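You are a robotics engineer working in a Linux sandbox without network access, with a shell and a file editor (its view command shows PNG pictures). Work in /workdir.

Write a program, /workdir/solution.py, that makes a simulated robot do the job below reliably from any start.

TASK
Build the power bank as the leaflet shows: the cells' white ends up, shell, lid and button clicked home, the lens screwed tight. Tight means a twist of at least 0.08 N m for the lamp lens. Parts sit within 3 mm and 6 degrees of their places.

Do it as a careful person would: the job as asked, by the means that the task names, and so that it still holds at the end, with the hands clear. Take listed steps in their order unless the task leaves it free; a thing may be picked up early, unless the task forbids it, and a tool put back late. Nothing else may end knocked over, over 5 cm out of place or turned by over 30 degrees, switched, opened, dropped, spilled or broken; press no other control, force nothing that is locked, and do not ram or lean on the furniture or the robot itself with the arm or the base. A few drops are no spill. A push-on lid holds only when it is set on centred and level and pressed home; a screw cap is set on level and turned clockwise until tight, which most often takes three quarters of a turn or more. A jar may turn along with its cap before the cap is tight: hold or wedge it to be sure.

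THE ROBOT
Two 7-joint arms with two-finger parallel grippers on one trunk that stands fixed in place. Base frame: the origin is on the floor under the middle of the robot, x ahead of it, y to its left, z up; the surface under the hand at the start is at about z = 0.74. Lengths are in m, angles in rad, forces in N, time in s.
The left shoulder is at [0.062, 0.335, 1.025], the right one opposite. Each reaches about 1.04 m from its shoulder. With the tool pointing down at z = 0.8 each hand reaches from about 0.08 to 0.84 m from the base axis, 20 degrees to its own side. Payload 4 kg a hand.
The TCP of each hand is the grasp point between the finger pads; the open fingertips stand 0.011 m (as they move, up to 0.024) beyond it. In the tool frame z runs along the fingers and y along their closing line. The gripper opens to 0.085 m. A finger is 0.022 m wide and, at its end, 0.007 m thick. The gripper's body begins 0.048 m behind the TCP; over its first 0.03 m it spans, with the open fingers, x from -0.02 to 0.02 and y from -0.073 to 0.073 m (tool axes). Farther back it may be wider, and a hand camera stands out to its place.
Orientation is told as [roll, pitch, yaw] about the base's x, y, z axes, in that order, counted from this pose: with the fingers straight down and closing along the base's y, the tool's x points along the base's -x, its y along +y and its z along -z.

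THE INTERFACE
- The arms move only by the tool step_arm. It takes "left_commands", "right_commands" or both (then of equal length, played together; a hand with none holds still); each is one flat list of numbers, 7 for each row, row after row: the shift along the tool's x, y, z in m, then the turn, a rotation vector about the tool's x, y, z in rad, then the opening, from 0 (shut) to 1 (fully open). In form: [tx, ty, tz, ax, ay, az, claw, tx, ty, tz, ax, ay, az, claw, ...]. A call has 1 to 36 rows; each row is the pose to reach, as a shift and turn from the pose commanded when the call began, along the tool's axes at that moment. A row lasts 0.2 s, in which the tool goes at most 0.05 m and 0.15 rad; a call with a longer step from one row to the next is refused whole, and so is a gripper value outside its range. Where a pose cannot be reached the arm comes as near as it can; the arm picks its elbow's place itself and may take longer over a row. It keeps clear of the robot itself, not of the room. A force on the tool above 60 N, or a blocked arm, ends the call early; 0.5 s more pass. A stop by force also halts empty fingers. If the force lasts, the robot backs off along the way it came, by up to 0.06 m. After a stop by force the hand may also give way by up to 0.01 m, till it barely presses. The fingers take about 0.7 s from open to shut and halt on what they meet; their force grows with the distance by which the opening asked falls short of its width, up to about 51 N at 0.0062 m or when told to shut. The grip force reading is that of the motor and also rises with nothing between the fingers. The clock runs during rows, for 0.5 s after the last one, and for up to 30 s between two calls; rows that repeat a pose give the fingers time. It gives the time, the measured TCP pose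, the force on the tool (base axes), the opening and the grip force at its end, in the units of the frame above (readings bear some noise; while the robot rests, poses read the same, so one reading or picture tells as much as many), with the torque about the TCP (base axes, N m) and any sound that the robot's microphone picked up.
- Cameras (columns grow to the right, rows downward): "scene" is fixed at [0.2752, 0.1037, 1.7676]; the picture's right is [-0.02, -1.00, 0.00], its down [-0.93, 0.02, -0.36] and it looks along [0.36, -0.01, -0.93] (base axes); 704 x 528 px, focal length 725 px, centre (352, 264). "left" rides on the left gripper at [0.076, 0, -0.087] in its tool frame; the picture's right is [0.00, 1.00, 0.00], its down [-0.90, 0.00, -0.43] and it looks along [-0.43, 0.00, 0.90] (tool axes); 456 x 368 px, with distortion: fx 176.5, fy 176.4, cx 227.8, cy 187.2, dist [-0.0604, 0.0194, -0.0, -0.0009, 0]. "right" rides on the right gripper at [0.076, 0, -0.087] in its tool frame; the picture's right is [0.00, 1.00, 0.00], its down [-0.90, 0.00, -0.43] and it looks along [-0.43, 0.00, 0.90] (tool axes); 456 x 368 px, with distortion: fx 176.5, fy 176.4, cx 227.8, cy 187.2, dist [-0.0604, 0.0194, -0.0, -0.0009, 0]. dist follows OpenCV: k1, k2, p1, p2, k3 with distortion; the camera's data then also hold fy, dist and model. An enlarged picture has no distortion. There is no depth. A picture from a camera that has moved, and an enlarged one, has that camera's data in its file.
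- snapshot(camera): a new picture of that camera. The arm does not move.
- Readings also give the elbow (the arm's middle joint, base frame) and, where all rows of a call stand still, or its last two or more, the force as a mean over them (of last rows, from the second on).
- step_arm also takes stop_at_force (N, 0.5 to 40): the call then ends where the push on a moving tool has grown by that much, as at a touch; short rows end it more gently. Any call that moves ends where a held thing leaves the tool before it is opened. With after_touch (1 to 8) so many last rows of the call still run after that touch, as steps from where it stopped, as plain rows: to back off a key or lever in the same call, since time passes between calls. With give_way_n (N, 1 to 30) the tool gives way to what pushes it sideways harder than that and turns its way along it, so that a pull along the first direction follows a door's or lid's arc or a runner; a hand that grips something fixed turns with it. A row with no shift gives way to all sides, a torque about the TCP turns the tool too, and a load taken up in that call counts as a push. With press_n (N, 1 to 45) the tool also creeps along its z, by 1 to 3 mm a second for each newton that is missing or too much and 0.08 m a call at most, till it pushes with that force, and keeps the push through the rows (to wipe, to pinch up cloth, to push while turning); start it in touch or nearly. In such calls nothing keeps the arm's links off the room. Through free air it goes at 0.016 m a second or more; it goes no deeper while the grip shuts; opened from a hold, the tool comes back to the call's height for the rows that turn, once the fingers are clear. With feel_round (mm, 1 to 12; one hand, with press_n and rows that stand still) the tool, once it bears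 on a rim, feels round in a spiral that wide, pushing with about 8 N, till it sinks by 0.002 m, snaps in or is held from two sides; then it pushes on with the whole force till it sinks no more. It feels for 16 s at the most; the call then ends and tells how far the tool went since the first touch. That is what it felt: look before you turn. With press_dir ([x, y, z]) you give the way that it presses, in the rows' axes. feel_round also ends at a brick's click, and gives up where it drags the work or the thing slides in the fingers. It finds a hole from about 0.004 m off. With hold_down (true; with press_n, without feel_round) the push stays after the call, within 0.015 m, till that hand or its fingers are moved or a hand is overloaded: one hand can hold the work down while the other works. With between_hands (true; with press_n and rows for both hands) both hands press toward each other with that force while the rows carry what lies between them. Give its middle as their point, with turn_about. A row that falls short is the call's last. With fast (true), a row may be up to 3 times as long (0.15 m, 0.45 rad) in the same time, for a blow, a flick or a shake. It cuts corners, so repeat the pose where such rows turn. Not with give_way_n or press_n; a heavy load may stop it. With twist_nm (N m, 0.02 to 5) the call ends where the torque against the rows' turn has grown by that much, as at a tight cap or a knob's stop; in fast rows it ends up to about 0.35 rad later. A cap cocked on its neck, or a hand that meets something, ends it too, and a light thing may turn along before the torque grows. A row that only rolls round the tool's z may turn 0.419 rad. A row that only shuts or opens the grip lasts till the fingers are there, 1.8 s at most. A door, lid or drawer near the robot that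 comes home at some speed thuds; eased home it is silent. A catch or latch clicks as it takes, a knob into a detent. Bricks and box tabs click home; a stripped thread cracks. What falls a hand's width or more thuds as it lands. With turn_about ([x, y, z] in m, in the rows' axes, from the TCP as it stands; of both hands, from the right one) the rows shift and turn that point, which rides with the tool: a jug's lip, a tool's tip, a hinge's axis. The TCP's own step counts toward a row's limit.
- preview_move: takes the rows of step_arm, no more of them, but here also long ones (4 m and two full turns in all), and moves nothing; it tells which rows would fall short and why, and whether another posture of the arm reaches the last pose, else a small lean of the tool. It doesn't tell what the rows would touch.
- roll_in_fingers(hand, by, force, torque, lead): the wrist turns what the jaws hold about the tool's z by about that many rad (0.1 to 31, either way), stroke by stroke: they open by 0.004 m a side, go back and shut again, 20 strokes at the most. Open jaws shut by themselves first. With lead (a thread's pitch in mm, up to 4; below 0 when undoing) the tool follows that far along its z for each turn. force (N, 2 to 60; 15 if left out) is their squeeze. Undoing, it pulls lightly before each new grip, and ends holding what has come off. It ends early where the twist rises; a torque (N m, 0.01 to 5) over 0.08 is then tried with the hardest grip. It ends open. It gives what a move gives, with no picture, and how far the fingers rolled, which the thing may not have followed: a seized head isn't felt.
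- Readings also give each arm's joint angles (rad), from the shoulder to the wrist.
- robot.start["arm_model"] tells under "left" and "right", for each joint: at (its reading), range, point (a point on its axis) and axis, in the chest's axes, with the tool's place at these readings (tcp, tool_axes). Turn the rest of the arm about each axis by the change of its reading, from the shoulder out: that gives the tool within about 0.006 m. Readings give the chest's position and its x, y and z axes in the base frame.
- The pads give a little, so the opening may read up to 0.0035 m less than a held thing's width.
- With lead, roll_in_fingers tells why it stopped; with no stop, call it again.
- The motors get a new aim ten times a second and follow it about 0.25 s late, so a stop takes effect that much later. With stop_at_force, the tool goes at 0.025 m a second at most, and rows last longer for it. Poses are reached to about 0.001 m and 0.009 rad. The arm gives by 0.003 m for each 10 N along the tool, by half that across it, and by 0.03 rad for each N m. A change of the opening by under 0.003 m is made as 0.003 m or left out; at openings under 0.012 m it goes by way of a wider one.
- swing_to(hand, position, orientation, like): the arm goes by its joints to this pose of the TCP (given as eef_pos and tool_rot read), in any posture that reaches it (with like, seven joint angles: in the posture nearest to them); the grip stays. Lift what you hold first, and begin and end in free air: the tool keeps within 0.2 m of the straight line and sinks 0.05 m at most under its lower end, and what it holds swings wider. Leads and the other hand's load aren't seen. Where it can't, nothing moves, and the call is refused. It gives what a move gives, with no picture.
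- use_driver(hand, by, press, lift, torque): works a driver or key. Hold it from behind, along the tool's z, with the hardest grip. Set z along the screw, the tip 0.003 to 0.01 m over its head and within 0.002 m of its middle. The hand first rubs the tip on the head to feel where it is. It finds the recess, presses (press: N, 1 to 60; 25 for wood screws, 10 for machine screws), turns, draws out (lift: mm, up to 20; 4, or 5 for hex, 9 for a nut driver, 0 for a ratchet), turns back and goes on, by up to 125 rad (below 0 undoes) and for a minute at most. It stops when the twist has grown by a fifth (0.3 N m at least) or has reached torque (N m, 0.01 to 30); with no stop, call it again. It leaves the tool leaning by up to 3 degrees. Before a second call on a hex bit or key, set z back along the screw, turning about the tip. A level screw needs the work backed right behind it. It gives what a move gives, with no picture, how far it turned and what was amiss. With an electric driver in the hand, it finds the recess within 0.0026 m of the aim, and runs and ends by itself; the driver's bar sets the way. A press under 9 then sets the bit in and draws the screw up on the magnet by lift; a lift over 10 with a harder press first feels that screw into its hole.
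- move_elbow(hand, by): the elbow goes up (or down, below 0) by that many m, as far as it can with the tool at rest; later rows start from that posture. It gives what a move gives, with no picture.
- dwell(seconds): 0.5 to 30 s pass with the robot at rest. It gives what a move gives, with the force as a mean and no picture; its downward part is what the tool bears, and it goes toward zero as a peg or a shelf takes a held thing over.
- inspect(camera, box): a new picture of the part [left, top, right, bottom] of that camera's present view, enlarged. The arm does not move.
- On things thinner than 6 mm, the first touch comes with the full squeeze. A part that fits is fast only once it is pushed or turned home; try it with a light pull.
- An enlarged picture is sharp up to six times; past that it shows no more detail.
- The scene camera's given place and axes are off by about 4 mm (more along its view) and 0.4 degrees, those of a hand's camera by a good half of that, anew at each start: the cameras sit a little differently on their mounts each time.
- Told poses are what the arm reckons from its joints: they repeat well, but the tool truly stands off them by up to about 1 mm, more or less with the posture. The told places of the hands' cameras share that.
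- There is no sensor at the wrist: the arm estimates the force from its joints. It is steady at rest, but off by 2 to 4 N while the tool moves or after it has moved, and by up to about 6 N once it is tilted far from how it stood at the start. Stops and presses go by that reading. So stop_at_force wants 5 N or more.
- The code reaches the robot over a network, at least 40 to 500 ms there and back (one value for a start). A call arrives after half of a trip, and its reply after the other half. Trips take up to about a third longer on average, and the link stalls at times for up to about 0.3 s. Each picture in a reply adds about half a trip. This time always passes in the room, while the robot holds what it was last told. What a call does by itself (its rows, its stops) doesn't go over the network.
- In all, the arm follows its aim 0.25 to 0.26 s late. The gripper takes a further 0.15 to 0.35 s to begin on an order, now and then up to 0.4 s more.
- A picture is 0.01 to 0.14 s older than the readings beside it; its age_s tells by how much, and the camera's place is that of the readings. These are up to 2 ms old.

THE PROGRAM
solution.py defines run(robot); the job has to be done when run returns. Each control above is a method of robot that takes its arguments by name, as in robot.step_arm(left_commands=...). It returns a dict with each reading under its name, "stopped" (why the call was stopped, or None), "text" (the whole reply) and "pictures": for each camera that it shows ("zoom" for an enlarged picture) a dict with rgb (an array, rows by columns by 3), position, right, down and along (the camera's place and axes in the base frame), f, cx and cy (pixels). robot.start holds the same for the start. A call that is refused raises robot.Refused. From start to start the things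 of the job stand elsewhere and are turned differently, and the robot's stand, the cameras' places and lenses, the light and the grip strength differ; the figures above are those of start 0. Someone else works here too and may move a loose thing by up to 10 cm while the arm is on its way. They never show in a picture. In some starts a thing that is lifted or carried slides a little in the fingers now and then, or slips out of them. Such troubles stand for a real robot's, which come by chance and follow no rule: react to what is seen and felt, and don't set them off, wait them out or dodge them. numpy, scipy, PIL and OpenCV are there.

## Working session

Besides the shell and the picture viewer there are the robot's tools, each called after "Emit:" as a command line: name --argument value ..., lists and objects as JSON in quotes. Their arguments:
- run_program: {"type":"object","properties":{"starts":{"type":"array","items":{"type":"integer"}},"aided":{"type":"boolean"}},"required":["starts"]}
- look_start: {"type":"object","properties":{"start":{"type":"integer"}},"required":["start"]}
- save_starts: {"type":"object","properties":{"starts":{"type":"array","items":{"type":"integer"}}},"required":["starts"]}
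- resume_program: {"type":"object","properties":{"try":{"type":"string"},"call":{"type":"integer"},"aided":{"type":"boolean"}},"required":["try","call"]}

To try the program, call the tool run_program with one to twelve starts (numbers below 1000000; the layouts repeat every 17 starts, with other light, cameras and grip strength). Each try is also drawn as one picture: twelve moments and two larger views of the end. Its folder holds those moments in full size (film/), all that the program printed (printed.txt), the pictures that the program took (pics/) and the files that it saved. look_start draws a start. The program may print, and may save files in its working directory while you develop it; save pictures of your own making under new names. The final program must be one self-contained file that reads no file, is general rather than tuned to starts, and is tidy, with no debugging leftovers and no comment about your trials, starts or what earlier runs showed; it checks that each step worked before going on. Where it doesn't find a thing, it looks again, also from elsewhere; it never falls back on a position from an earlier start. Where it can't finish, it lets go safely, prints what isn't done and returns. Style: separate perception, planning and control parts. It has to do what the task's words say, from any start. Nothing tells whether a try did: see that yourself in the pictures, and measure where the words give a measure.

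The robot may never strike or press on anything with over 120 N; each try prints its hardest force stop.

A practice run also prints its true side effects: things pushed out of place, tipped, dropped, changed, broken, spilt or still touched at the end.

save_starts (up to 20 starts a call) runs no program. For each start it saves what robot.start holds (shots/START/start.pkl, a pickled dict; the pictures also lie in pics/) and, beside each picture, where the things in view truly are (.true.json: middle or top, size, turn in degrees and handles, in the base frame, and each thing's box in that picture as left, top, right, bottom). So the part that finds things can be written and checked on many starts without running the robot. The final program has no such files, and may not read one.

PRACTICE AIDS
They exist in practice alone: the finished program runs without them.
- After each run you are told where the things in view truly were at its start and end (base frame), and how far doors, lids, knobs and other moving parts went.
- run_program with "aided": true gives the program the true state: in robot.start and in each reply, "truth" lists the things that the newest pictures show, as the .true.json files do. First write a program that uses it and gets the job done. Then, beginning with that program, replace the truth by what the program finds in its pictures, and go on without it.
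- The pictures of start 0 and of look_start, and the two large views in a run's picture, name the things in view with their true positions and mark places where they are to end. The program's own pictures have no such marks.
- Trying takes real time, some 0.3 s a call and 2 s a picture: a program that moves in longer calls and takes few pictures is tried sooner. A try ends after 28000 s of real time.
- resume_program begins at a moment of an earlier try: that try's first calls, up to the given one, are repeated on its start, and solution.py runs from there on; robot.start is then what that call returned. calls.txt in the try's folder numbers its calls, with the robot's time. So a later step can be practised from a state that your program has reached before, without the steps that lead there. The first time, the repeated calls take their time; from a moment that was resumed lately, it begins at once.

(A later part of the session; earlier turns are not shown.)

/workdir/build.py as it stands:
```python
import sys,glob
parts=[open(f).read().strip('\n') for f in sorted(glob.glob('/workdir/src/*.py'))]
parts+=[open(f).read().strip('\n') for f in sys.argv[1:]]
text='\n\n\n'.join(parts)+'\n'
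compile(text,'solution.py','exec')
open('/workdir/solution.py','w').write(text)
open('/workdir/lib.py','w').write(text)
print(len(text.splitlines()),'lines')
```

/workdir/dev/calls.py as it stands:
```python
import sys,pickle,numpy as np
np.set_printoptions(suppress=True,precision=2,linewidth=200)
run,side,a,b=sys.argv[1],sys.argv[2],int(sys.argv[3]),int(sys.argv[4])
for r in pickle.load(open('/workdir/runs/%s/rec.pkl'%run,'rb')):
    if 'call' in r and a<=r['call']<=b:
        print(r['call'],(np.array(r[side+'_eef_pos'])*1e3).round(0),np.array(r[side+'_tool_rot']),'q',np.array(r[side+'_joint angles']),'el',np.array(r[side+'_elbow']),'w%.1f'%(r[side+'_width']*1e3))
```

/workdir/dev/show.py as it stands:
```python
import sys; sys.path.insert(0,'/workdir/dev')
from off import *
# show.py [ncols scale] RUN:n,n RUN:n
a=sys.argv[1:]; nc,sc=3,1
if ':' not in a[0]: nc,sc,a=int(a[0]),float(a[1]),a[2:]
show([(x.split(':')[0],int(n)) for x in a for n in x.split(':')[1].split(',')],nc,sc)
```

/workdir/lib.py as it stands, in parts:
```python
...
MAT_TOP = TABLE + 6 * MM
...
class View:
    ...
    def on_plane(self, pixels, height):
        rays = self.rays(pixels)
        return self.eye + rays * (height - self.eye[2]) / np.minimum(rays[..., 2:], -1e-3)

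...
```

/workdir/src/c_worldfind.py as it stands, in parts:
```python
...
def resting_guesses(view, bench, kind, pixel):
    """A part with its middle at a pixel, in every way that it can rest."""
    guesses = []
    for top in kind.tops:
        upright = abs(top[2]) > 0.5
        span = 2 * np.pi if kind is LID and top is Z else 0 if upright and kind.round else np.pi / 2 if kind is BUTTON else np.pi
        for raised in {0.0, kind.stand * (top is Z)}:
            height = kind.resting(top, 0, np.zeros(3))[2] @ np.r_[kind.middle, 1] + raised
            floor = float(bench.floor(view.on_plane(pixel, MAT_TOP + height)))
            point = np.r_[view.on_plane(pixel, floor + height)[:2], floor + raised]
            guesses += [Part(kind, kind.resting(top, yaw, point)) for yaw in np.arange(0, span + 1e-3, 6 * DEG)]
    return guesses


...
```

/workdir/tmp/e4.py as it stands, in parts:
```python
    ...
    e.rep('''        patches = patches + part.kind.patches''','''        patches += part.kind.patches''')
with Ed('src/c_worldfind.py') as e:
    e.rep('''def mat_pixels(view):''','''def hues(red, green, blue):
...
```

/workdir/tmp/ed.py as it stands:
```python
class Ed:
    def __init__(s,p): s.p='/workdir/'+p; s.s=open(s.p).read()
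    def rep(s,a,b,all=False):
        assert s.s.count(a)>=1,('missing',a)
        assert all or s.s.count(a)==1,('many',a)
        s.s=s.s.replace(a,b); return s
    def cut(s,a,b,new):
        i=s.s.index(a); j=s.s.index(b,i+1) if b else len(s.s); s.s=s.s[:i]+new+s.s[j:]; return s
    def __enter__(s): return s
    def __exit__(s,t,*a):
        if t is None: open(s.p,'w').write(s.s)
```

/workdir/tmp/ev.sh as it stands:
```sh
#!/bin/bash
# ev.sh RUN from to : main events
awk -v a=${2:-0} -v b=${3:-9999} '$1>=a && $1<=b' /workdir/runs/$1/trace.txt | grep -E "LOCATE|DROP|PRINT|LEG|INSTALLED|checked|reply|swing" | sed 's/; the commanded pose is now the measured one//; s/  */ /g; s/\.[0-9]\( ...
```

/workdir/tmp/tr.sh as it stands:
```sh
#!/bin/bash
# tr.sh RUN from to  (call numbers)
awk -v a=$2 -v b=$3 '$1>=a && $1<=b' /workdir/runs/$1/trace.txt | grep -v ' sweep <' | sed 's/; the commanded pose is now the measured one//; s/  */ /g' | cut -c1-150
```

View /workdir/tmp/a.png

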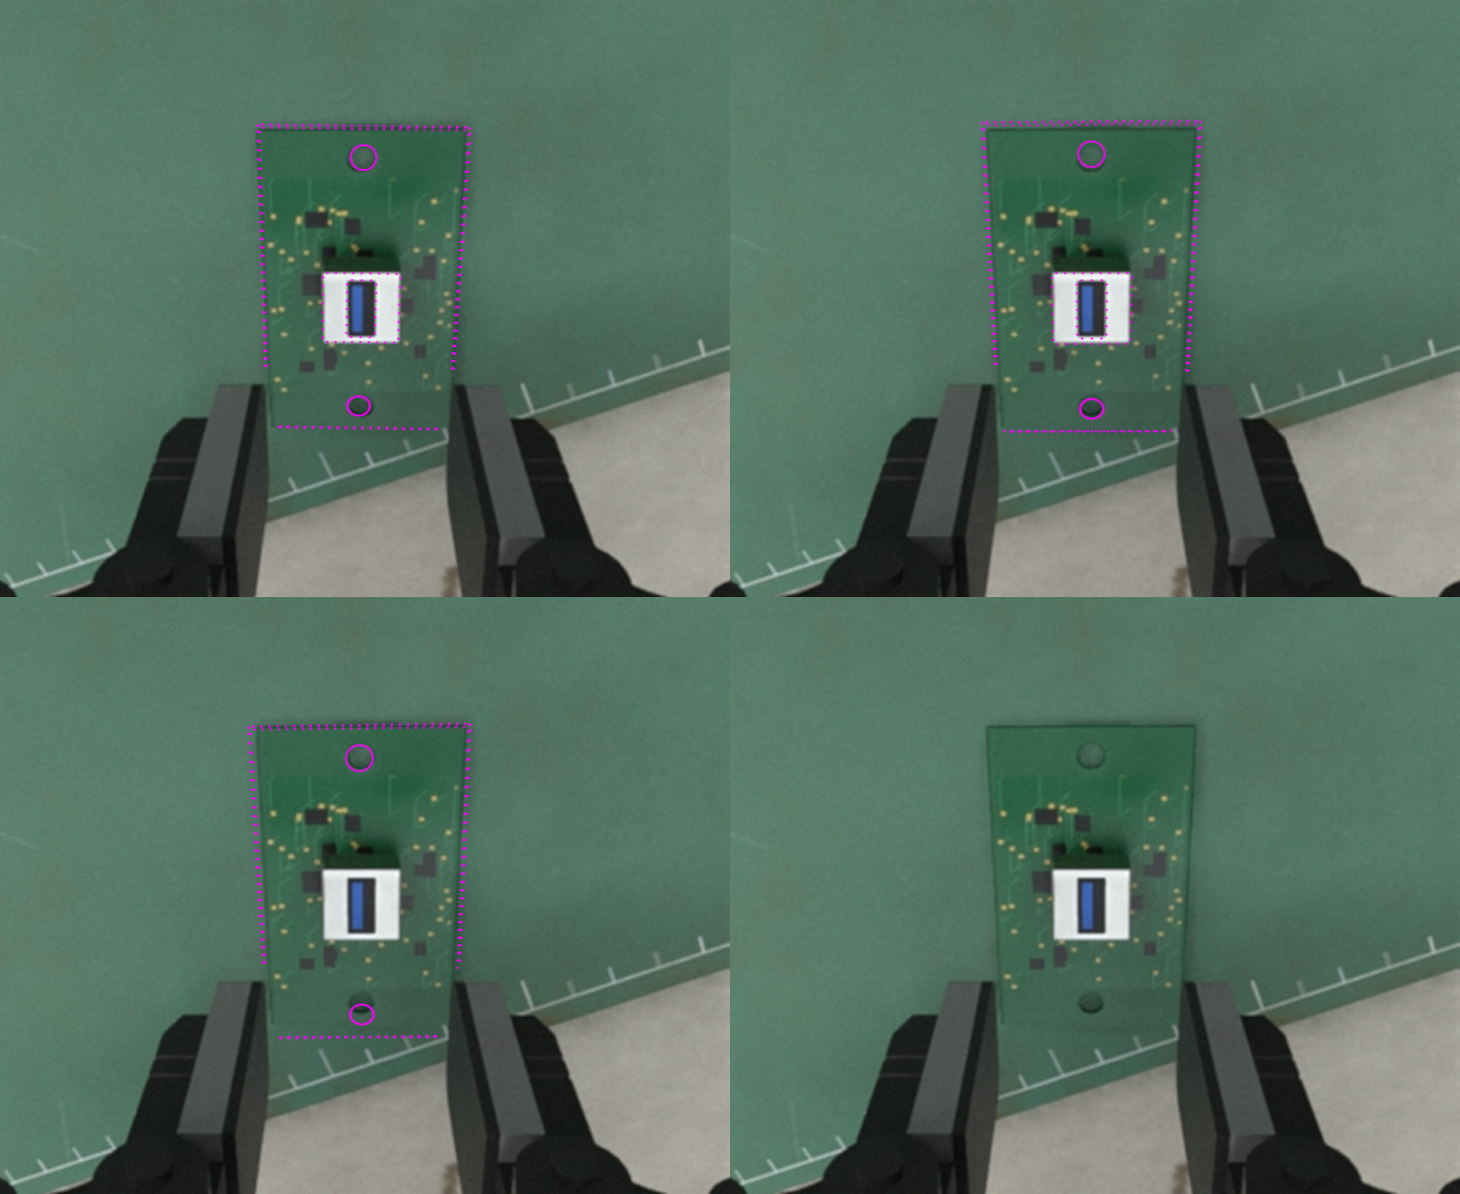

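```bash
cd /workdir/tmp && cat > e1.py <<'EOF'
from ed import Ed
with Ed('src/c_worldfind.py') as e:
    e.rep('''        for raised in {0.0, kind.stand * (top is Z)}:
''','''        for raised in {0.0, kind.stand * (top is Z and by_stand)}:
''')
    e.rep('''    guesses = []
    for top in kind.tops:
''','''    guesses = []
    by_stand = all(np.linalg.norm(stand.middle - view.on_plane(pixel, MAT_TOP)) < 0.04 for stand in bench.fixtures)
    for top in kind.tops:
''')
EOF
python3 e1.py; cd ..; python3 build.py dev/trace.py
```

```text
1977 lines
```

Emit:
run_program --starts '[51,52,58,60]' --aided true

```text
start 51: the program ran to its end; ended at 1291 s after 633 calls; force stops 0; side effects: none; picture: runs/020_start51/film.png
truly, at the start (base frame, m): lithium cell middle [0.587, 0.458, 0.778], turned -87.0 degrees; lithium cell middle [0.518, -0.009, 0.778], turned -137.0 degrees; lithium cell middle [0.522, 0.434, 0.778], turned 77.0 degrees; lithium cell middle [0.616, 0.251, 0.778], turned -112.0 degrees; lithium cell middle [0.742, 0.118, 0.778], turned -96.0 degrees; lithium cell middle [0.694, 0.437, 0.778], turned 158.0 degrees; contact cover middle [0.74, 0.315, 0.755], turned -104.0 degrees; charging board middle [0.735, -0.03, 0.759], turned -90.0 degrees; power bank shell middle [0.615, -0.035, 0.783], turned -94.0 degrees; power bank lid middle [0.758, -0.204, 0.756], turned 164.0 degrees; power button middle [0.523, -0.179, 0.753], turned -148.0 degrees; lamp lens middle [0.644, -0.192, 0.755], turned -164.0 degrees; cell holder middle [0.645, 0.13, 0.756], turned -90.0 degrees; green work mat middle [0.66, 0.13, 0.747], turned -90.0 degrees
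truly, at the end (base frame, m): lithium cell middle [0.657, 0.153, 0.783], turned 122.0 degrees; lithium cell middle [0.634, 0.129, 0.783], turned -93.0 degrees; lithium cell middle [0.657, 0.105, 0.783], turned -33.0 degrees; lithium cell middle [0.657, 0.129, 0.783], turned -112.0 degrees; lithium cell middle [0.634, 0.106, 0.783], turned -7.0 degrees; lithium cell middle [0.634, 0.153, 0.783], turned 99.0 degrees; contact cover middle [0.646, 0.129, 0.818], turned 90.0 degrees; charging board middle [0.646, 0.129, 0.825], turned -90.0 degrees; power bank shell middle [0.646, 0.129, 0.795], turned 90.0 degrees; power bank lid middle [0.758, -0.204, 0.756], turned 164.0 degrees; power button middle [0.523, -0.179, 0.753], turned -148.0 degrees; lamp lens middle [0.562, 0.038, 0.755], turned -164.0 degrees; white plug middle [0.427, 0.719, 0.751], turned -90.0 degrees; mini computer middle [0.542, 0.747, 0.774], turned -90.0 degrees; white lead middle [0.334, 0.765, 0.749]; white plug middle [0.427, 0.811, 0.751], turned -90.0 degrees
#86 cell: the fingers did not get hold of the cell
#129 cell: stopped in row 15 (left hand): the held thing left the tool; the commanded pose is now the measured one
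#288 shell: stopped in row 6 (left hand): the held thing left the tool; the commanded pose is now the measured one
#317 shell: stopped in row 7 (left hand): the held thing left the tool; the commanded pose is now the measured one
#631 Stopped: the lid could not be built in. Not done: lid, lens, button.
calls 633 sim 1290 cpu 208 elbow-wall 0.16

start 52: the program ran to its end; ended at 1132 s after 528 calls; force stops 0; side effects: none; picture: runs/020_start52/film.png
truly, at the start (base frame, m): lithium cell middle [0.606, 0.177, 0.778], turned 76.0 degrees; lithium cell middle [0.587, 0.121, 0.778], turned 165.0 degrees; lithium cell middle [0.5, 0.356, 0.772], turned 136.0 degrees; lithium cell middle [0.731, 0.006, 0.778], turned -134.0 degrees; lithium cell middle [0.747, 0.095, 0.778], turned 179.0 degrees; lithium cell middle [0.695, 0.339, 0.778], turned 107.0 degrees; contact cover middle [0.769, 0.199, 0.755], turned 44.0 degrees; charging board middle [0.735, -0.08, 0.759], turned -90.0 degrees; power bank shell middle [0.615, -0.085, 0.783], turned -94.0 degrees; power bank lid middle [0.744, -0.215, 0.756], turned 168.0 degrees; power button middle [0.532, -0.259, 0.747], turned 67.0 degrees; lamp lens middle [0.553, 0.064, 0.755], turned -152.0 degrees; cell holder middle [0.645, 0.08, 0.756], turned -90.0 degrees; green work mat middle [0.66, 0.08, 0.747], turned -90.0 degrees
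truly, at the end (base frame, m): lithium cell middle [0.656, 0.08, 0.783], turned 66.0 degrees; lithium cell middle [0.657, 0.055, 0.783], turned 105.0 degrees; lithium cell middle [0.634, 0.08, 0.783], turned 136.0 degrees; lithium cell middle [0.633, 0.056, 0.783], turned -60.0 degrees; lithium cell middle [0.657, 0.104, 0.783], turned 106.0 degrees; lithium cell middle [0.634, 0.104, 0.783], turned 62.0 degrees; contact cover middle [0.645, 0.08, 0.818], turned -91.0 degrees; power bank shell middle [0.645, 0.08, 0.795], turned -91.0 degrees; power bank lid middle [0.645, 0.08, 0.838], turned -91.0 degrees; power button middle [0.645, 0.053, 0.844], turned 179.0 degrees; lamp lens middle [0.645, 0.103, 0.852], turned -150.0 degrees; white plug middle [0.427, 0.669, 0.751], turned -90.0 degrees; mini computer middle [0.542, 0.697, 0.774], turned -90.0 degrees; white lead middle [0.334, 0.715, 0.749]
#59 cell: the left arm did not get to its goal
#78 cell: the left arm did not get to its goal
#97 cell: the left arm did not get to its goal
#120 cell: the left arm did not get to its goal
#143 cell: the left arm did not get to its goal
#309 cover: the fingers did not get hold of the cover
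calls 528 sim 1132 cpu 111 elbow-wall 0.19

start 58: the program ran to its end; ended at 1029 s after 491 calls; force stops 0; side effects: none; picture: runs/020_start58/film.png
truly, at the start (base frame, m): lithium cell middle [0.558, 0.18, 0.778], turned -74.0 degrees; lithium cell middle [0.516, 0.259, 0.778], turned 58.0 degrees; lithium cell middle [0.561, 0.07, 0.778], turned 37.0 degrees; lithium cell middle [0.71, 0.027, 0.778], turned 155.0 degrees; lithium cell middle [0.681, 0.145, 0.778], turned -104.0 degrees; lithium cell middle [0.709, 0.219, 0.778], turned 55.0 degrees; contact cover middle [0.784, 0.125, 0.755], turned -94.0 degrees; charging board middle [0.735, -0.18, 0.759], turned -90.0 degrees; power bank shell middle [0.619, -0.126, 0.774], turned 109.0 degrees; power bank lid middle [0.514, -0.178, 0.756], turned 155.0 degrees; power button middle [0.47, -0.326, 0.747], turned 111.0 degrees; lamp lens middle [0.78, -0.316, 0.755], turned -166.0 degrees; cell holder middle [0.645, -0.02, 0.756], turned -90.0 degrees; green work mat middle [0.66, -0.02, 0.747], turned -90.0 degrees
truly, at the end (base frame, m): lithium cell middle [0.658, -0.044, 0.783], turned -30.0 degrees; lithium cell middle [0.657, -0.02, 0.783], turned 44.0 degrees; lithium cell middle [0.635, -0.044, 0.783], turned 37.0 degrees; lithium cell middle [0.635, -0.02, 0.783], turned -89.0 degrees; lithium cell middle [0.634, 0.004, 0.783], turned 26.0 degrees; contact cover middle [0.646, -0.02, 0.818], turned -90.0 degrees; charging board middle [0.646, -0.021, 0.825], turned -90.0 degrees; power bank shell middle [0.646, -0.02, 0.795], turned 90.0 degrees; power bank lid middle [0.646, -0.02, 0.838], turned -90.0 degrees; power button middle [0.646, -0.047, 0.844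], turned 90.0 degrees; lamp lens middle [0.646, 0.003, 0.852], turned -106.0 degrees; white plug middle [0.427, 0.569, 0.751], turned -90.0 degrees; mini computer middle [0.542, 0.597, 0.774], turned -90.0 degrees; white plug middle [0.427, 0.661, 0.751], turned -90.0 degrees; white lead middle [0.334, 0.615, 0.749]; brown work mat middle [0.43, 0.825, 0.747], turned -90.0 degrees
#448 button: the fingers did not get hold of the button
calls 491 sim 1029 cpu 100 elbow-wall 0.23

start 60: the program ran to its end; ended at 803 s after 416 calls; force stops 0; side effects: none; picture: runs/020_start60/film.png
truly, at the start (base frame, m): lithium cell middle [0.483, 0.202, 0.778], turned -15.0 degrees; lithium cell middle [0.524, 0.38, 0.778], turned 31.0 degrees; lithium cell middle [0.526, 0.131, 0.778], turned -171.0 degrees; lithium cell middle [0.627, 0.23, 0.778], turned 70.0 degrees; lithium cell middle [0.582, 0.218, 0.778], turned -170.0 degrees; lithium cell middle [0.706, 0.345, 0.778], turned 105.0 degrees; contact cover middle [0.677, 0.114, 0.755], turned 86.0 degrees; charging board middle [0.685, -0.08, 0.759], turned -90.0 degrees; power bank shell middle [0.598, -0.061, 0.774], turned 36.0 degrees; power bank lid middle [0.655, -0.229, 0.756], turned 46.0 degrees; power button middle [0.38, -0.132, 0.747], turned 79.0 degrees; lamp lens middle [0.499, -0.099, 0.755], turned 135.0 degrees; cell holder middle [0.595, 0.08, 0.756], turned -90.0 degrees; green work mat middle [0.61, 0.08, 0.747], turned -90.0 degrees; power bank leaflet middle [0.878, 0.088, 0.873], turned -91.0 degrees
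truly, at the end (base frame, m): lithium cell middle [0.608, 0.055, 0.783], turned -90.0 degrees; lithium cell middle [0.584, 0.055, 0.783], turned 78.0 degrees; lithium cell middle [0.584, 0.103, 0.783], turned 174.0 degrees; lithium cell middle [0.584, 0.079, 0.783], turned 77.0 degrees; lithium cell middle [0.608, 0.079, 0.783], turned 177.0 degrees; lithium cell middle [0.607, 0.103, 0.783], turned 15.0 degrees; contact cover middle [0.596, 0.079, 0.818], turned -90.0 degrees; charging board middle [0.596, 0.079, 0.825], turned -90.0 degrees; power bank shell middle [0.596, 0.079, 0.795], turned 90.0 degrees; power bank lid middle [0.596, 0.079, 0.838], turned -90.0 degrees; power button middle [0.596, 0.052, 0.844], turned 90.0 degrees; lamp lens middle [0.596, 0.102, 0.852], turned 143.0 degrees; mini computer middle [0.492, 0.697, 0.774], turned -90.0 degrees; white plug middle [0.377, 0.669, 0.751], turned -90.0 degrees; white plug middle [0.377, 0.761, 0.751], turned -90.0 degrees; white lead middle [0.284, 0.715, 0.749]
#84 cell: the fingers did not get hold of the cell
calls 416 sim 802 cpu 51 elbow-wall 0.19
```

```bash
cd /workdir; tmp/ev.sh 020_start51 340 700 | head -60; echo; tmp/tr.sh 020_start52 40 100
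```

```text
 352 712 LEG shell [661. 277. 774.] t90 left w2 45>45 [661. 277. 783.] c2 1.8s
 370 749 LEG shell [661. 277. 783.] t0 left w56 0>0 seat c0 0.3s
 389 791 reply step_arm ['heard: snap']
 391 795 INSTALLED shell
 391 795 LEG lid [616 -29. 757] t180 left w56 30>58 [611. 277 788] c7 0.7s
 394 800 checked lid [616 -29. 757] t180 err[-141 175. 1] tilt 10 GONE
 409 830 LOCATE lid <120> <121> <122> 23s
 420 877 LOCATE lid <123> <124> <125> lid [643 126 826] t178 s0.51 e201 err[-114 330 70] tilt 10 48s
 420 877 LEG lens [ 644 -192 756] t4 right w28 4>0 [559. -82 755] c0 2.0s
 422 913 swing left [-0 0 -0. 1 0. 1 1]
 427 918 LEG lens [ 643 -191. 755] t0 right w28 0>0 [559. -82 755] c0 2.2s
 444 953 LEG lens [559. -82 755] t0 right w28 0>0 [559 37 755] c0 1.9s
 461 984 LEG lens [559 37 755] t0 right w28 0>0 [559. -82 755] c0 1.9s
 478 1014 LEG lens [559. -82 755] t0 right w28 0>0 [559 37 755] c0 2.0s
 495 1044 LEG lens [559 37 755] t0 right w28 0>0 [559. -82 755] c0 2.1s
 512 1075 LEG lens [559. -82 755] t0 right w28 0>0 [559 37 755] c0 1.9s
 529 1104 LEG lens [559 37 755] t0 right w28 0>0 [559. -82 755] c0 2.2s
 546 1134 LEG lens [559. -82 755] t0 right w28 0>0 [559 37 755] c0 2.0s
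 563 1164 LEG lens [559 37 755] t0 right w28 0>0 [559. -82 755] c0 1.9s
 580 1194 LEG lens [559. -82 755] t0 right w28 0>0 [559 37 755] c0 1.9s
 597 1224 LEG lens [559 37 755] t0 right w28 0>0 [559. -82 755] c0 1.6s
 614 1254 LEG lens [559. -82 755] t0 right w28 0>0 [559 37 755] c0 1.9s
 631 1283 PRINT Stopped: the lid could not be built in. Not done: lid, lens, button.
 633 1290 swing right [ 0 0 -0. 1 -0. 1 1]

 40 56 identify <20> lid [615.3 -90.3 755.9] t180 s0.50 err[-128.7 124.7 -0.1] tilt 0
 40 56 LEG cell [606.3 176.4 778.5] t0 left w18 0>0 seat c0.0 1.2s
 42 64 swing right [-0. 0.2 -0. 1.6 0. 1.3 1.6]
 45 70 identify <21> cell [606.1 176.3 778.3] t0 s0.98 err[ 0.1 -0.7 0.3] tilt 0
 48 76 feel True l left [0.3 0.3 0.1] F [0.5 1. 0.3] w30.5 q [ 0.4 0.8 0.3 1.4 -0.2 1. 0.2]
 50 80 took w18.5
 56 92 feel True l left [ 0. -0.2 2.2] F [0.2 1.1 2.7] w18.5 q [ 0.4 0.8 0.3 1.4 -0.2 1. 0.2]
 59 98 PRINT cell: the left arm did not get to its goal
 61 102 LEG cell [606.1 176.3 778.3] t0 left w18 0>0 seat c0.0 1.1s
 64 107 identify <23> cell [603.1 177.2 778.4] t0 s0.97 err[ 0.1 -0.8 0.4] tilt 0
 67 113 feel True l left [-0.4 -0.2 -0.4] F [ 0.8 -0.5 1. ] w30.0 q [ 0.4 0.8 0.3 1.4 -0.2 1. 0.2]
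 69 116 took w18.5
 75 129 feel True l left [0.1 1. 1.7] F [0.3 0.1 2.2] w18.5 q [ 0.4 0.8 0.2 1.4 -0.2 1. 0.2]
 78 134 PRINT cell: the left arm did not get to its goal
 80 138 LEG cell [603.1 177.2 778.4] t0 left w18 0>0 seat c0.0 0.8s
 83 143 identify <25> cell [599.7 178.1 778.3] t0 s0.98 err[-0.3 -0.9 0.3] tilt 0
 86 149 feel True l left [ 0. 0.1 -0. ] F [ 1. 0. -0.1] w30.0 q [ 0.4 0.8 0.2 1.4 -0.2 1. 0.2]
 88 153 took w18.5
 94 166 feel True l left [ 0.2 -0.6 1.9] F [-0.9 0.9 3.9] w18.5 q [ 0.4 0.8 0.3 1.4 -0.2 1. 0.2]
 97 171 PRINT cell: the left arm did not get to its goal
 99 175 LEG cell [599.7 178.1 778.3] t0 left w18 0>0 seat c0.0 1.4s
```

```bash
cd /workdir; tmp/tr.sh 020_start51 0 45 | grep -E "identify"; tmp/tr.sh 020_start51 0 700 | grep -E "lid " | head -20; python3 dev/calls.py 020_start52 left 48 60; tmp/tr.sh 020_start52 0 41 | grep identify
```

```text
 14 29 identify <2> cell [616.1 249.6 778.8] t0 s0.97 err[ 0.1 -1.4 0.8] tilt 0
 15 29 identify <3> cell [522.5 432.9 778.6] t0 s0.97 err[ 0.5 -1.1 0.6] tilt 0
 16 29 identify <4> cell [587.5 456.7 778.6] t0 s0.96 err[ 0.5 -1.3 0.6] tilt 0
 17 29 identify <5> cover [739.9 313.7 757.6] t0 s1.00 err[-0.1 -1.3 2.6] tilt 0
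 18 29 identify <6> cell [694.5 435.7 778.7] t0 s0.95 err[ 0.5 -1.3 0.7] tilt 0
 19 29 identify <7> cell [770.8 465.6 755.2] t90 s0.38 4
 23 40 identify <9> cell [742.2 116.5 778.7] t0 s0.97 err[ 0.2 -1.5 0.7] tilt 0
 24 40 identify <10> holder [645. 128.7 756.6] t0 s1.00 err[ 0. -1.3 0.6] tilt 0
 28 49 identify <12> cell [518.3 -9.4 778.5] t0 s0.96 err[ 0.3 -0.4 0.5] tilt 0
 29 49 identify <13> shell [615.5 -35.4 784.7] t0 s1.00 err[ 0.5 -0.4 1.7] tilt 0
 30 49 identify <14> button [ 523.1 -179.8 753.5] t0 s0.94 err[ 0.1 -0.8 0.5] tilt 0
 31 49 identify <15> lid [ 758.3 -204.8 757. ] t10 s0.83 err[ 0.3 -0.8 1. ] tilt 10
 32 49 identify <16> lid [619.8 -30.1 756.7] t180 s0.34 2
 33 49 identify <17> lens [ 644.2 -192.6 756.4] t4 s0.91 err[ 0.2 -0.6 1.4] tilt 0
 34 49 identify <18> board [735.4 -30.7 759.9] t1 s0.99 err[ 0.4 -0.7 0.9] tilt 0
 40 72 identify <20> lid [616.5 -29. 757.3] t180 s0.75 err[-141.5 175. 1.3] tilt 10
 45 85 identify <21> cell [616.2 250.3 778.9] t0 s0.98 err[ 0.2 -0.7 0.9] tilt 0
 31 49 identify <15> lid [ 758.3 -204.8 757. ] t10 s0.83 err[ 0.3 -0.8 1. ] tilt 10
 32 49 identify <16> lid [619.8 -30.1 756.7] t180 s0.34 2
 40 72 identify <20> lid [616.5 -29. 757.3] t180 s0.75 err[-141.5 175. 1.3] tilt 10
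 391 795 LEG lid [616.5 -29. 757.3] t180 left w56 30>58 [611. 277.3 788.1] c7.0 0.7s
 394 800 identify <117> lid [648.4 2.4 756.4] t180 s0.00 1
 394 800 checked lid [616.5 -29. 757.3] t180 err[-141.5 175. 1.3] tilt 10 GONE
 398 807 identify <119> lid [ 751.1 -201.2 759.2] t169 s0.48 err[-6.9 2.8 3.2] tilt 10
 409 830 LOCATE lid <120> <121> <122> 23s
 420 877 LOCATE lid <123> <124> <125> lid [643.2 126.3 826.3] t178 s0.51 e201 err[-114.8 330.3 70.3] tilt 10 48s
 427 918 identify <128> lid [ 755.2 -199.5 759.5] t8 s0.56 err[-2.8 4.5 3.5] tilt 10
 631 1283 PRINT Stopped: the lid could not be built in. Not done: lid, lens, button.
48 [607. 177. 823.] [-0.    0.    2.86] q [ 0.41  0.83  0.27  1.36 -0.23  0.98  0.17] el [0.35 0.21 1.31] w30.5
49 [607. 177. 824.] [-0.01  0.    2.86] q [ 0.41  0.83  0.27  1.36 -0.23  0.98  0.17] el [0.35 0.21 1.31] w18.5
50 [606. 177. 843.] [-0.01  0.    2.86] q [ 0.42  0.8   0.27  1.34 -0.22  1.03  0.17] el [0.34 0.21 1.32] w18.5
51 [601. 112. 918.] [ 0.   -0.01  2.62] q [ 0.48  0.76  0.21  1.16 -0.15  1.25  0.24] el [0.32 0.2  1.33] w18.5
52 [603. 112. 888.] [0.   0.01 2.61] q [ 0.48  0.78  0.2   1.22 -0.15  1.15  0.26] el [0.32 0.2  1.32] w18.5
53 [604. 179. 910.] [ 0.   -0.01  2.86] q [ 0.41  0.73  0.28  1.25 -0.2   1.2   0.15] el [0.32 0.22 1.34] w18.5
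54 [606. 176. 884.] [-0.01  0.    2.86] q [ 0.42  0.75  0.28  1.29 -0.2   1.12  0.15] el [0.33 0.22 1.33] w18.5
55 [606. 177. 843.] [ 0.   -0.    2.86] q [ 0.41  0.81  0.26  1.33 -0.22  1.03  0.17] el [0.34 0.21 1.32] w18.5
56 [606. 177. 824.] [-0.01  0.    2.86] q [ 0.41  0.83  0.26  1.36 -0.22  0.98  0.17] el [0.35 0.21 1.31] w18.5
57 [606. 177. 824.] [-0.01  0.    2.86] q [ 0.41  0.83  0.26  1.36 -0.22  0.98  0.17] el [0.35 0.21 1.31] w18.5
58 [606. 177. 822.] [-0.01  0.    2.86] q [ 0.41  0.83  0.26  1.36 -0.22  0.98  0.17] el [0.35 0.21 1.31] w30.0
59 [606. 176. 877.] [-0.01  0.    2.86] q [ 0.41  0.76  0.26  1.3  -0.2   1.1   0.15] el [0.33 0.22 1.33] w30.0
60 [606. 176. 876.] [-0.01  0.    2.86] q [ 0.41  0.76  0.26  1.3  -0.2   1.1   0.15] el [0.33 0.22 1.33] w38.0
 14 21 identify <2> cell [500.8 355.7 772.4] t0 s0.93 err[ 0.8 -0.3 0.4] tilt 0
 15 21 identify <3> cell [606.3 176.4 778.5] t0 s1.00 err[ 0.3 -0.6 0.5] tilt 0
 16 21 identify <4> cover [769. 198.6 756. ] t0 s0.97 err[-0. -0.4 1. ] tilt 0
 17 21 identify <5> cell [695.3 338.3 778.7] t0 s0.79 err[ 0.3 -0.7 0.7] tilt 0
 18 21 identify <6> board [770.2 386.1 751.3] t180 s0.36 4
 22 32 identify <8> cell [731.4 5.2 778.3] t0 s0.97 err[ 0.4 -0.8 0.3] tilt 0
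 23 32 identify <9> cell [747.3 94.2 778.6] t0 s0.98 err[ 0.3 -0.8 0.6] tilt 0
 24 32 identify <10> cell [587.4 120.3 778.6] t0 s0.98 err[ 0.4 -0.7 0.6] tilt 0
 25 32 identify <11> holder [645.4 79.3 756.2] t0 s1.00 err[ 0.4 -0.7 0.2] tilt 0
 26 32 identify <12> lens [553.5 63.4 755.6] t0 s0.93 err[ 0.5 -0.6 0.6] tilt 0
 32 47 identify <14> shell [613.9 -84.6 783.8] t0 s0.99 err[-1.1 0.4 0.8] tilt 0
 33 47 identify <15> board [733.5 -79.6 758.7] t0 s0.97 err[-1.5 0.4 -0.3] tilt 0
 34 47 identify <16> lid [ 742.6 -214.6 755.9] t0 s0.88 err[-1.4 0.4 -0.1] tilt 0
 35 47 identify <17> lid [ 612.4 -102.8 756.5] t180 s0.27 2
 39 56 identify <19> button [ 530.4 -258.5 748.5] t7 s0.90 err[-1.6 0.5 1.5] tilt 0
 40 56 identify <20> lid [615.3 -90.3 755.9] t180 s0.50 err[-128.7 124.7 -0.1] tilt 0
```

```bash
cd /workdir; sed -n 49,56p runs/020_start52/calls.txt | cut -c1-700; ls runs/020_start52; python3 dev/show.py 2 1 020_start51:16,20 020_start52:17,20
```

```text
49 78.2 s step_arm
50 79.9 s step_arm
51 82.0 s step_arm
52 83.8 s step_arm
53 85.7 s step_arm
54 87.3 s step_arm
55 89.2 s step_arm
56 92.5 s step_arm
calls.txt
film
film.png
pics
printed.txt
rec.pkl
solution.py
trace.txt
```

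View /workdir/tmp/a.png

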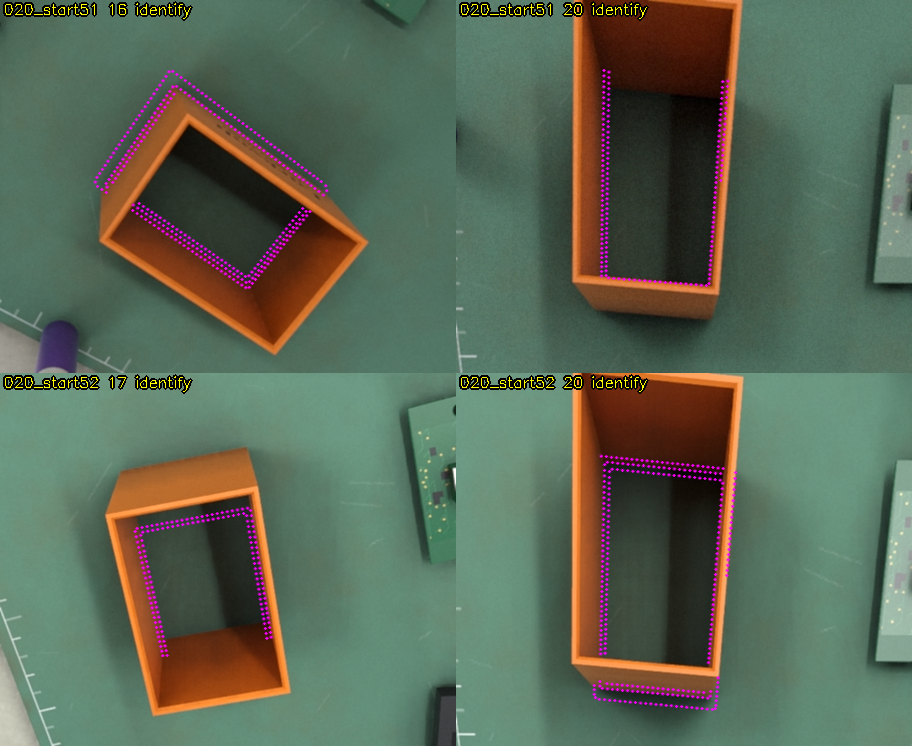

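```bash
cd /workdir; tmp/tr.sh 020_start51 80 93; echo; tmp/tr.sh 020_start52 302 316; echo; tmp/tr.sh 020_start58 441 455; echo; tmp/tr.sh 020_start60 78 92; grep -h LOCATE runs/019*/trace.txt runs/020*/trace.txt | sed 's/  */ /g; s/<[0-9]*> //g' | cut -c1-120
```

```text
 81 151 identify <31> cell [522.1 433.7 778.5] t0 s0.96 err[ 0.1 -0.3 0.5] tilt 0
 84 157 feel True l left [-0.2 0.4 -0.1] F [1.4 1.4 1.8] w30.1 q [-0. 0.7 0.3 1.7 -0.2 0.8 0.2]
 86 160 reply step_arm stopped in row 5 (left hand): the held thing left the tool []
 86 160 PRINT cell: the fingers did not get hold of the cell
 92 171 identify <34> cell [522. 433.6 778.9] t0 s0.98 err[-0. -0.4 0.9] tilt 0

 302 588 built <77> cell s0.92 e29 [ 0.7 -0.3 -0.1 0. 0. -0. ] err[ 0.5 -0.6 0.4] tilt 0
 302 588 INSTALLED cell
 302 588 LEG cover [769. 198.6 756. ] t0 left w49 15>15 [709.6 227.1 755. ] c2.2 1.9s
 305 596 identify <78> cover [769.3 198. 755.7] t0 s0.96 err[ 0.3 -1. 0.7] tilt 0
 308 603 feel True l left [-0.2 -0.1 -0. ] F [ 1.4 0. -0.1] w60.7 q [ 0.5 1.2 0.5 0.8 -0.3 1.1 -0.9]
 309 604 PRINT cover: the fingers did not get hold of the cover

 441 914 INSTALLED lens
 441 914 LEG button [ 470.1 -326.7 747.5] t0 right w14 0>0 seat c0.1 0.2s
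 444 920 identify <119> button [ 469.6 -325.6 747.4] t0 s1.00 err[-0.4 0.4 0.4] tilt 0
 447 925 feel True r left [-0.6 0.3 -0.2] F [-0.1 -0.3 0.8] w26.4 q [ 0. 0.7 0. 2. -0. 0.5 0.4]
 448 927 PRINT button: the fingers did not get hold of the button
 454 937 identify <122> button [ 466.9 -239.9 747.4] t0 s1.00 err[0.9 0.1 0.4] tilt 0

 79 112 identify <29> cell [628. 230.2 778.7] t0 s0.98 err[1. 0.2 0.7] tilt 0
 82 117 feel True l left [-0.1 -0.2 0.6] F [-0.3 -1.3 -0.2] w30.0 q [ 0.3 0.8 0.3 1.3 -0.3 1. 0.3]
 84 120 reply step_arm stopped in row 5 (left hand): the held thing left the tool []
 84 120 PRINT cell: the fingers did not get hold of the cell
 90 130 identify <32> cell [627.3 230. 778.8] t0 s0.96 err[ 1.3 -0. 0.8] tilt 0
 114 210 LOCATE cell 2s
 125 236 LOCATE cell cell [605.4 125.6 778.3] t0 s0.90 e76 err[ 0.4 -0.4 0.3] tilt 0 3s
 185 369 LOCATE cell cell [709.8 219.5 778.6] t0 s0.97 e80 err[-0.2 0.5 0.6] tilt 0 3s
 273 562 LOCATE cell cell [714.5 133.7 755.4] t90 s0.95 e57 err[ 0.5 -0.3 0.4] tilt 90 4s
 290 607 LOCATE cell cell [502.5 348.2 765.1] t132 s0.26 e55 err[-154.5 194.2 -17.9] tilt 0 2s
 376 789 LOCATE cover cover [657.8 372.1 755.5] t0 s0.97 e228 err[-0.2 0.1 0.5] tilt 0 13s
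 597 1223 LOCATE board board [643.8 129.6 826.4] t163 s0.50 e100 err[-52.2 38.6 72.4] tilt 164 49s
 616 1290 LOCATE board board [696.2 90.9 753.9] t164 s0.88 e93 err[ 0.2 -0.1 -0.1] tilt 164 45s
 121 190 LOCATE cell cell [638.7 101.6 778.5] t0 s0.95 e80 err[0.7 0.6 0.5] tilt 0 4s
 197 339 LOCATE cell cell [536.7 209. 755.3] t91 s0.89 e59 err[1.7 0. 0.3] tilt 90 1s
 308 549 LOCATE cover cover [626.4 205.8 755.3] t0 s0.93 e228 err[0.4 0.8 0.3] tilt 0 12s
 358 647 LOCATE board board [578. 40. 788.9] t126 s0.69 e53 err[-66. 22. 36.9] tilt 174 38s
 383 730 LOCATE board board [597.3 30.6 821.5] t149 s0.56 e84 err[-46.7 12.6 69.5] tilt 174 42s
 427 852 LOCATE board board [572.3 19.1 773.1] t118 s0.62 e52 err[-71.7 1.1 21.1] tilt 174 44s
 446 921 LOCATE board board [578.6 24.7 790.2] t126 s0.71 e49 err[-65.4 6.7 38.2] tilt 174 43s
 471 998 LOCATE board board [598.8 30.6 820.3] t143 s0.61 e71 err[-45.2 12.6 68.3] tilt 174 45s
 515 1121 LOCATE board board [598.5 30.4 820.7] t145 s0.61 e78 err[-45.5 12.4 68.7] tilt 174 46s
 559 1244 LOCATE board board [600.4 30.3 819.4] t138 s0.69 e62 err[-43.6 12.3 67.4] tilt 174 44s
 603 1366 LOCATE board board [594. 31. 826.6] t163 s0.51 e100 err[-50. 13. 74.6] tilt 174 50s
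 648 1498 LOCATE board board [593. 27.9 820.2] t167 s0.53 e99 err[-51. 9.9 68.2] tilt 174 36s
 682 1600 LOCATE board board [566.7 25.5 777.5] t80 s0.74 e35 err[-77.3 7.5 25.5] tilt 174 34s
 701 1669 LOCATE board board [594. 31. 826.1] t164 s0.50 e100 err[-50. 13. 74.1] tilt 174 37s
 723 1746 LOCATE board board [592.9 31.2 819.3] t168 s0.49 e96 err[-51.1 13.2 67.3] tilt 174 45s
 757 1849 LOCATE board board [578.7 22.5 792.3] t125 s0.66 e49 err[-65.3 4.5 40.3] tilt 174 53s
 110 189 LOCATE cell cell [549.3 -49.9 755.9] t90 s0.92 e57 err[0.3 1.1 0.9] tilt 90 3s
 316 602 LOCATE cell cell [660. 21.4 756. ] t90 s0.96 e57 err[0. 1.4 1. ] tilt 90 3s
 394 761 LOCATE cover cover [683.7 291.7 756.1] t0 s0.89 e228 err[0.7 0.7 1.1] tilt 0 12s
 427 840 LOCATE cover cover [533.9 91. 755.8] t164 s0.68 e326 err[-0.1 1. 0.8] tilt 163 18s
 466 940 LOCATE cover cover [540.8 182.1 756. ] t0 s0.97 e229 err[-0.2 1.1 1. ] tilt 0 11s
 515 1039 LOCATE board board [580.2 20.4 778.9] t123 s0.65 e33 err[-64.8 91.4 27.9] tilt 180 38s
 535 1107 LOCATE board board [594.4 31.4 825.3] t164 s0.54 e100 err[-50.6 102.4 74.3] tilt 180 47s
 560 1195 LOCATE board board [593.7 29.6 826.8] t163 s0.51 e100 err[-51.3 100.6 75.8] tilt 180 46s
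 582 1275 LOCATE board board [598.7 30.5 820.6] t142 s0.61 e70 err[-46.3 101.5 69.6] tilt 180 39s
 604 1354 LOCATE board board [593.6 31.6 825.9] t164 s0.50 e100 err[-51.4 102.6 74.9] tilt 180 44s
 634 1455 LOCATE board board [593.6 29.6 826.4] t163 s0.51 e100 err[-51.4 100.6 75.4] tilt 180 46s
 656 1535 LOCATE board board [593.6 31.5 827. ] t163 s0.49 e100 err[-51.4 102.5 76. ] tilt 180 34s
 680 1616 LOCATE board board [593.6 29.5 826.5] t163 s0.49 e100 err[-51.4 100.5 75.5] tilt 180 35s
 702 1696 LOCATE board board [593.7 31.7 826.5] t163 s0.51 e100 err[-51.3 102.7 75.5] tilt 180 37s
 724 1776 LOCATE board board [593.6 31.5 826.4] t163 s0.51 e100 err[-51.4 102.5 75.4] tilt 180 50s
 746 1855 LOCATE board board [593.6 31.5 826.6] t163 s0.49 e100 err[-51.4 102.5 75.6] tilt 180 52s
 769 1942 LOCATE board board [593.5 29.8 826.4] t163 s0.50 e100 err[-51.5 100.8 75.4] tilt 180 45s
 791 2021 LOCATE board board [593.8 31.5 826.2] t163 s0.52 e100 err[-51.2 102.5 75.2] tilt 180 43s
 102 188 LOCATE cell cell [522.2 433.6 778.3] t0 s0.94 e79 err[ 0.2 -0.4 0.3] tilt 0 5s
 147 284 LOCATE cell cell [636.6 292.4 779. ] t0 s0.94 e80 err[-0.4 -0.6 1. ] tilt 0 3s
 308 600 LOCATE shell shell [617.3 -24.4 783.8] t0 s0.98 e193 err[-0.7 -0.4 0.8] tilt 0 17s
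 335 668 LOCATE shell shell [685.3 23.5 779.6] t83 s0.96 e138 err[-0.7 -0.5 1.6] tilt 83 11s
 409 830 LOCATE lid 23s
 420 877 LOCATE lid lid [643.2 126.3 826.3] t178 s0.51 e201 err[-114.8 330.3 70.3] tilt 10 48s
 323 636 LOCATE cover cover [662.2 64.4 810.5] t97 s0.25 e131 err[ -89.8 -203.6 55.5] tilt 0 20s
 203 391 LOCATE cell cell [708.7 219. 778.5] t0 s0.86 e80 err[-0.3 0. 0.5] tilt 0 2s
 318 614 LOCATE shell shell [ 619.4 -126. 774.7] t90 s0.95 e138 err[ 0.4 -0. 0.7] tilt 90 17s
 464 954 LOCATE button button [ 466.4 -239.7 747.9] t0 s0.95 e97 err[0.4 0.3 0.9] tilt 0 23s
 101 152 LOCATE cell cell [627.5 230.1 778.5] t0 s0.97 e80 err[1.5 0.1 0.5] tilt 0 2s
```

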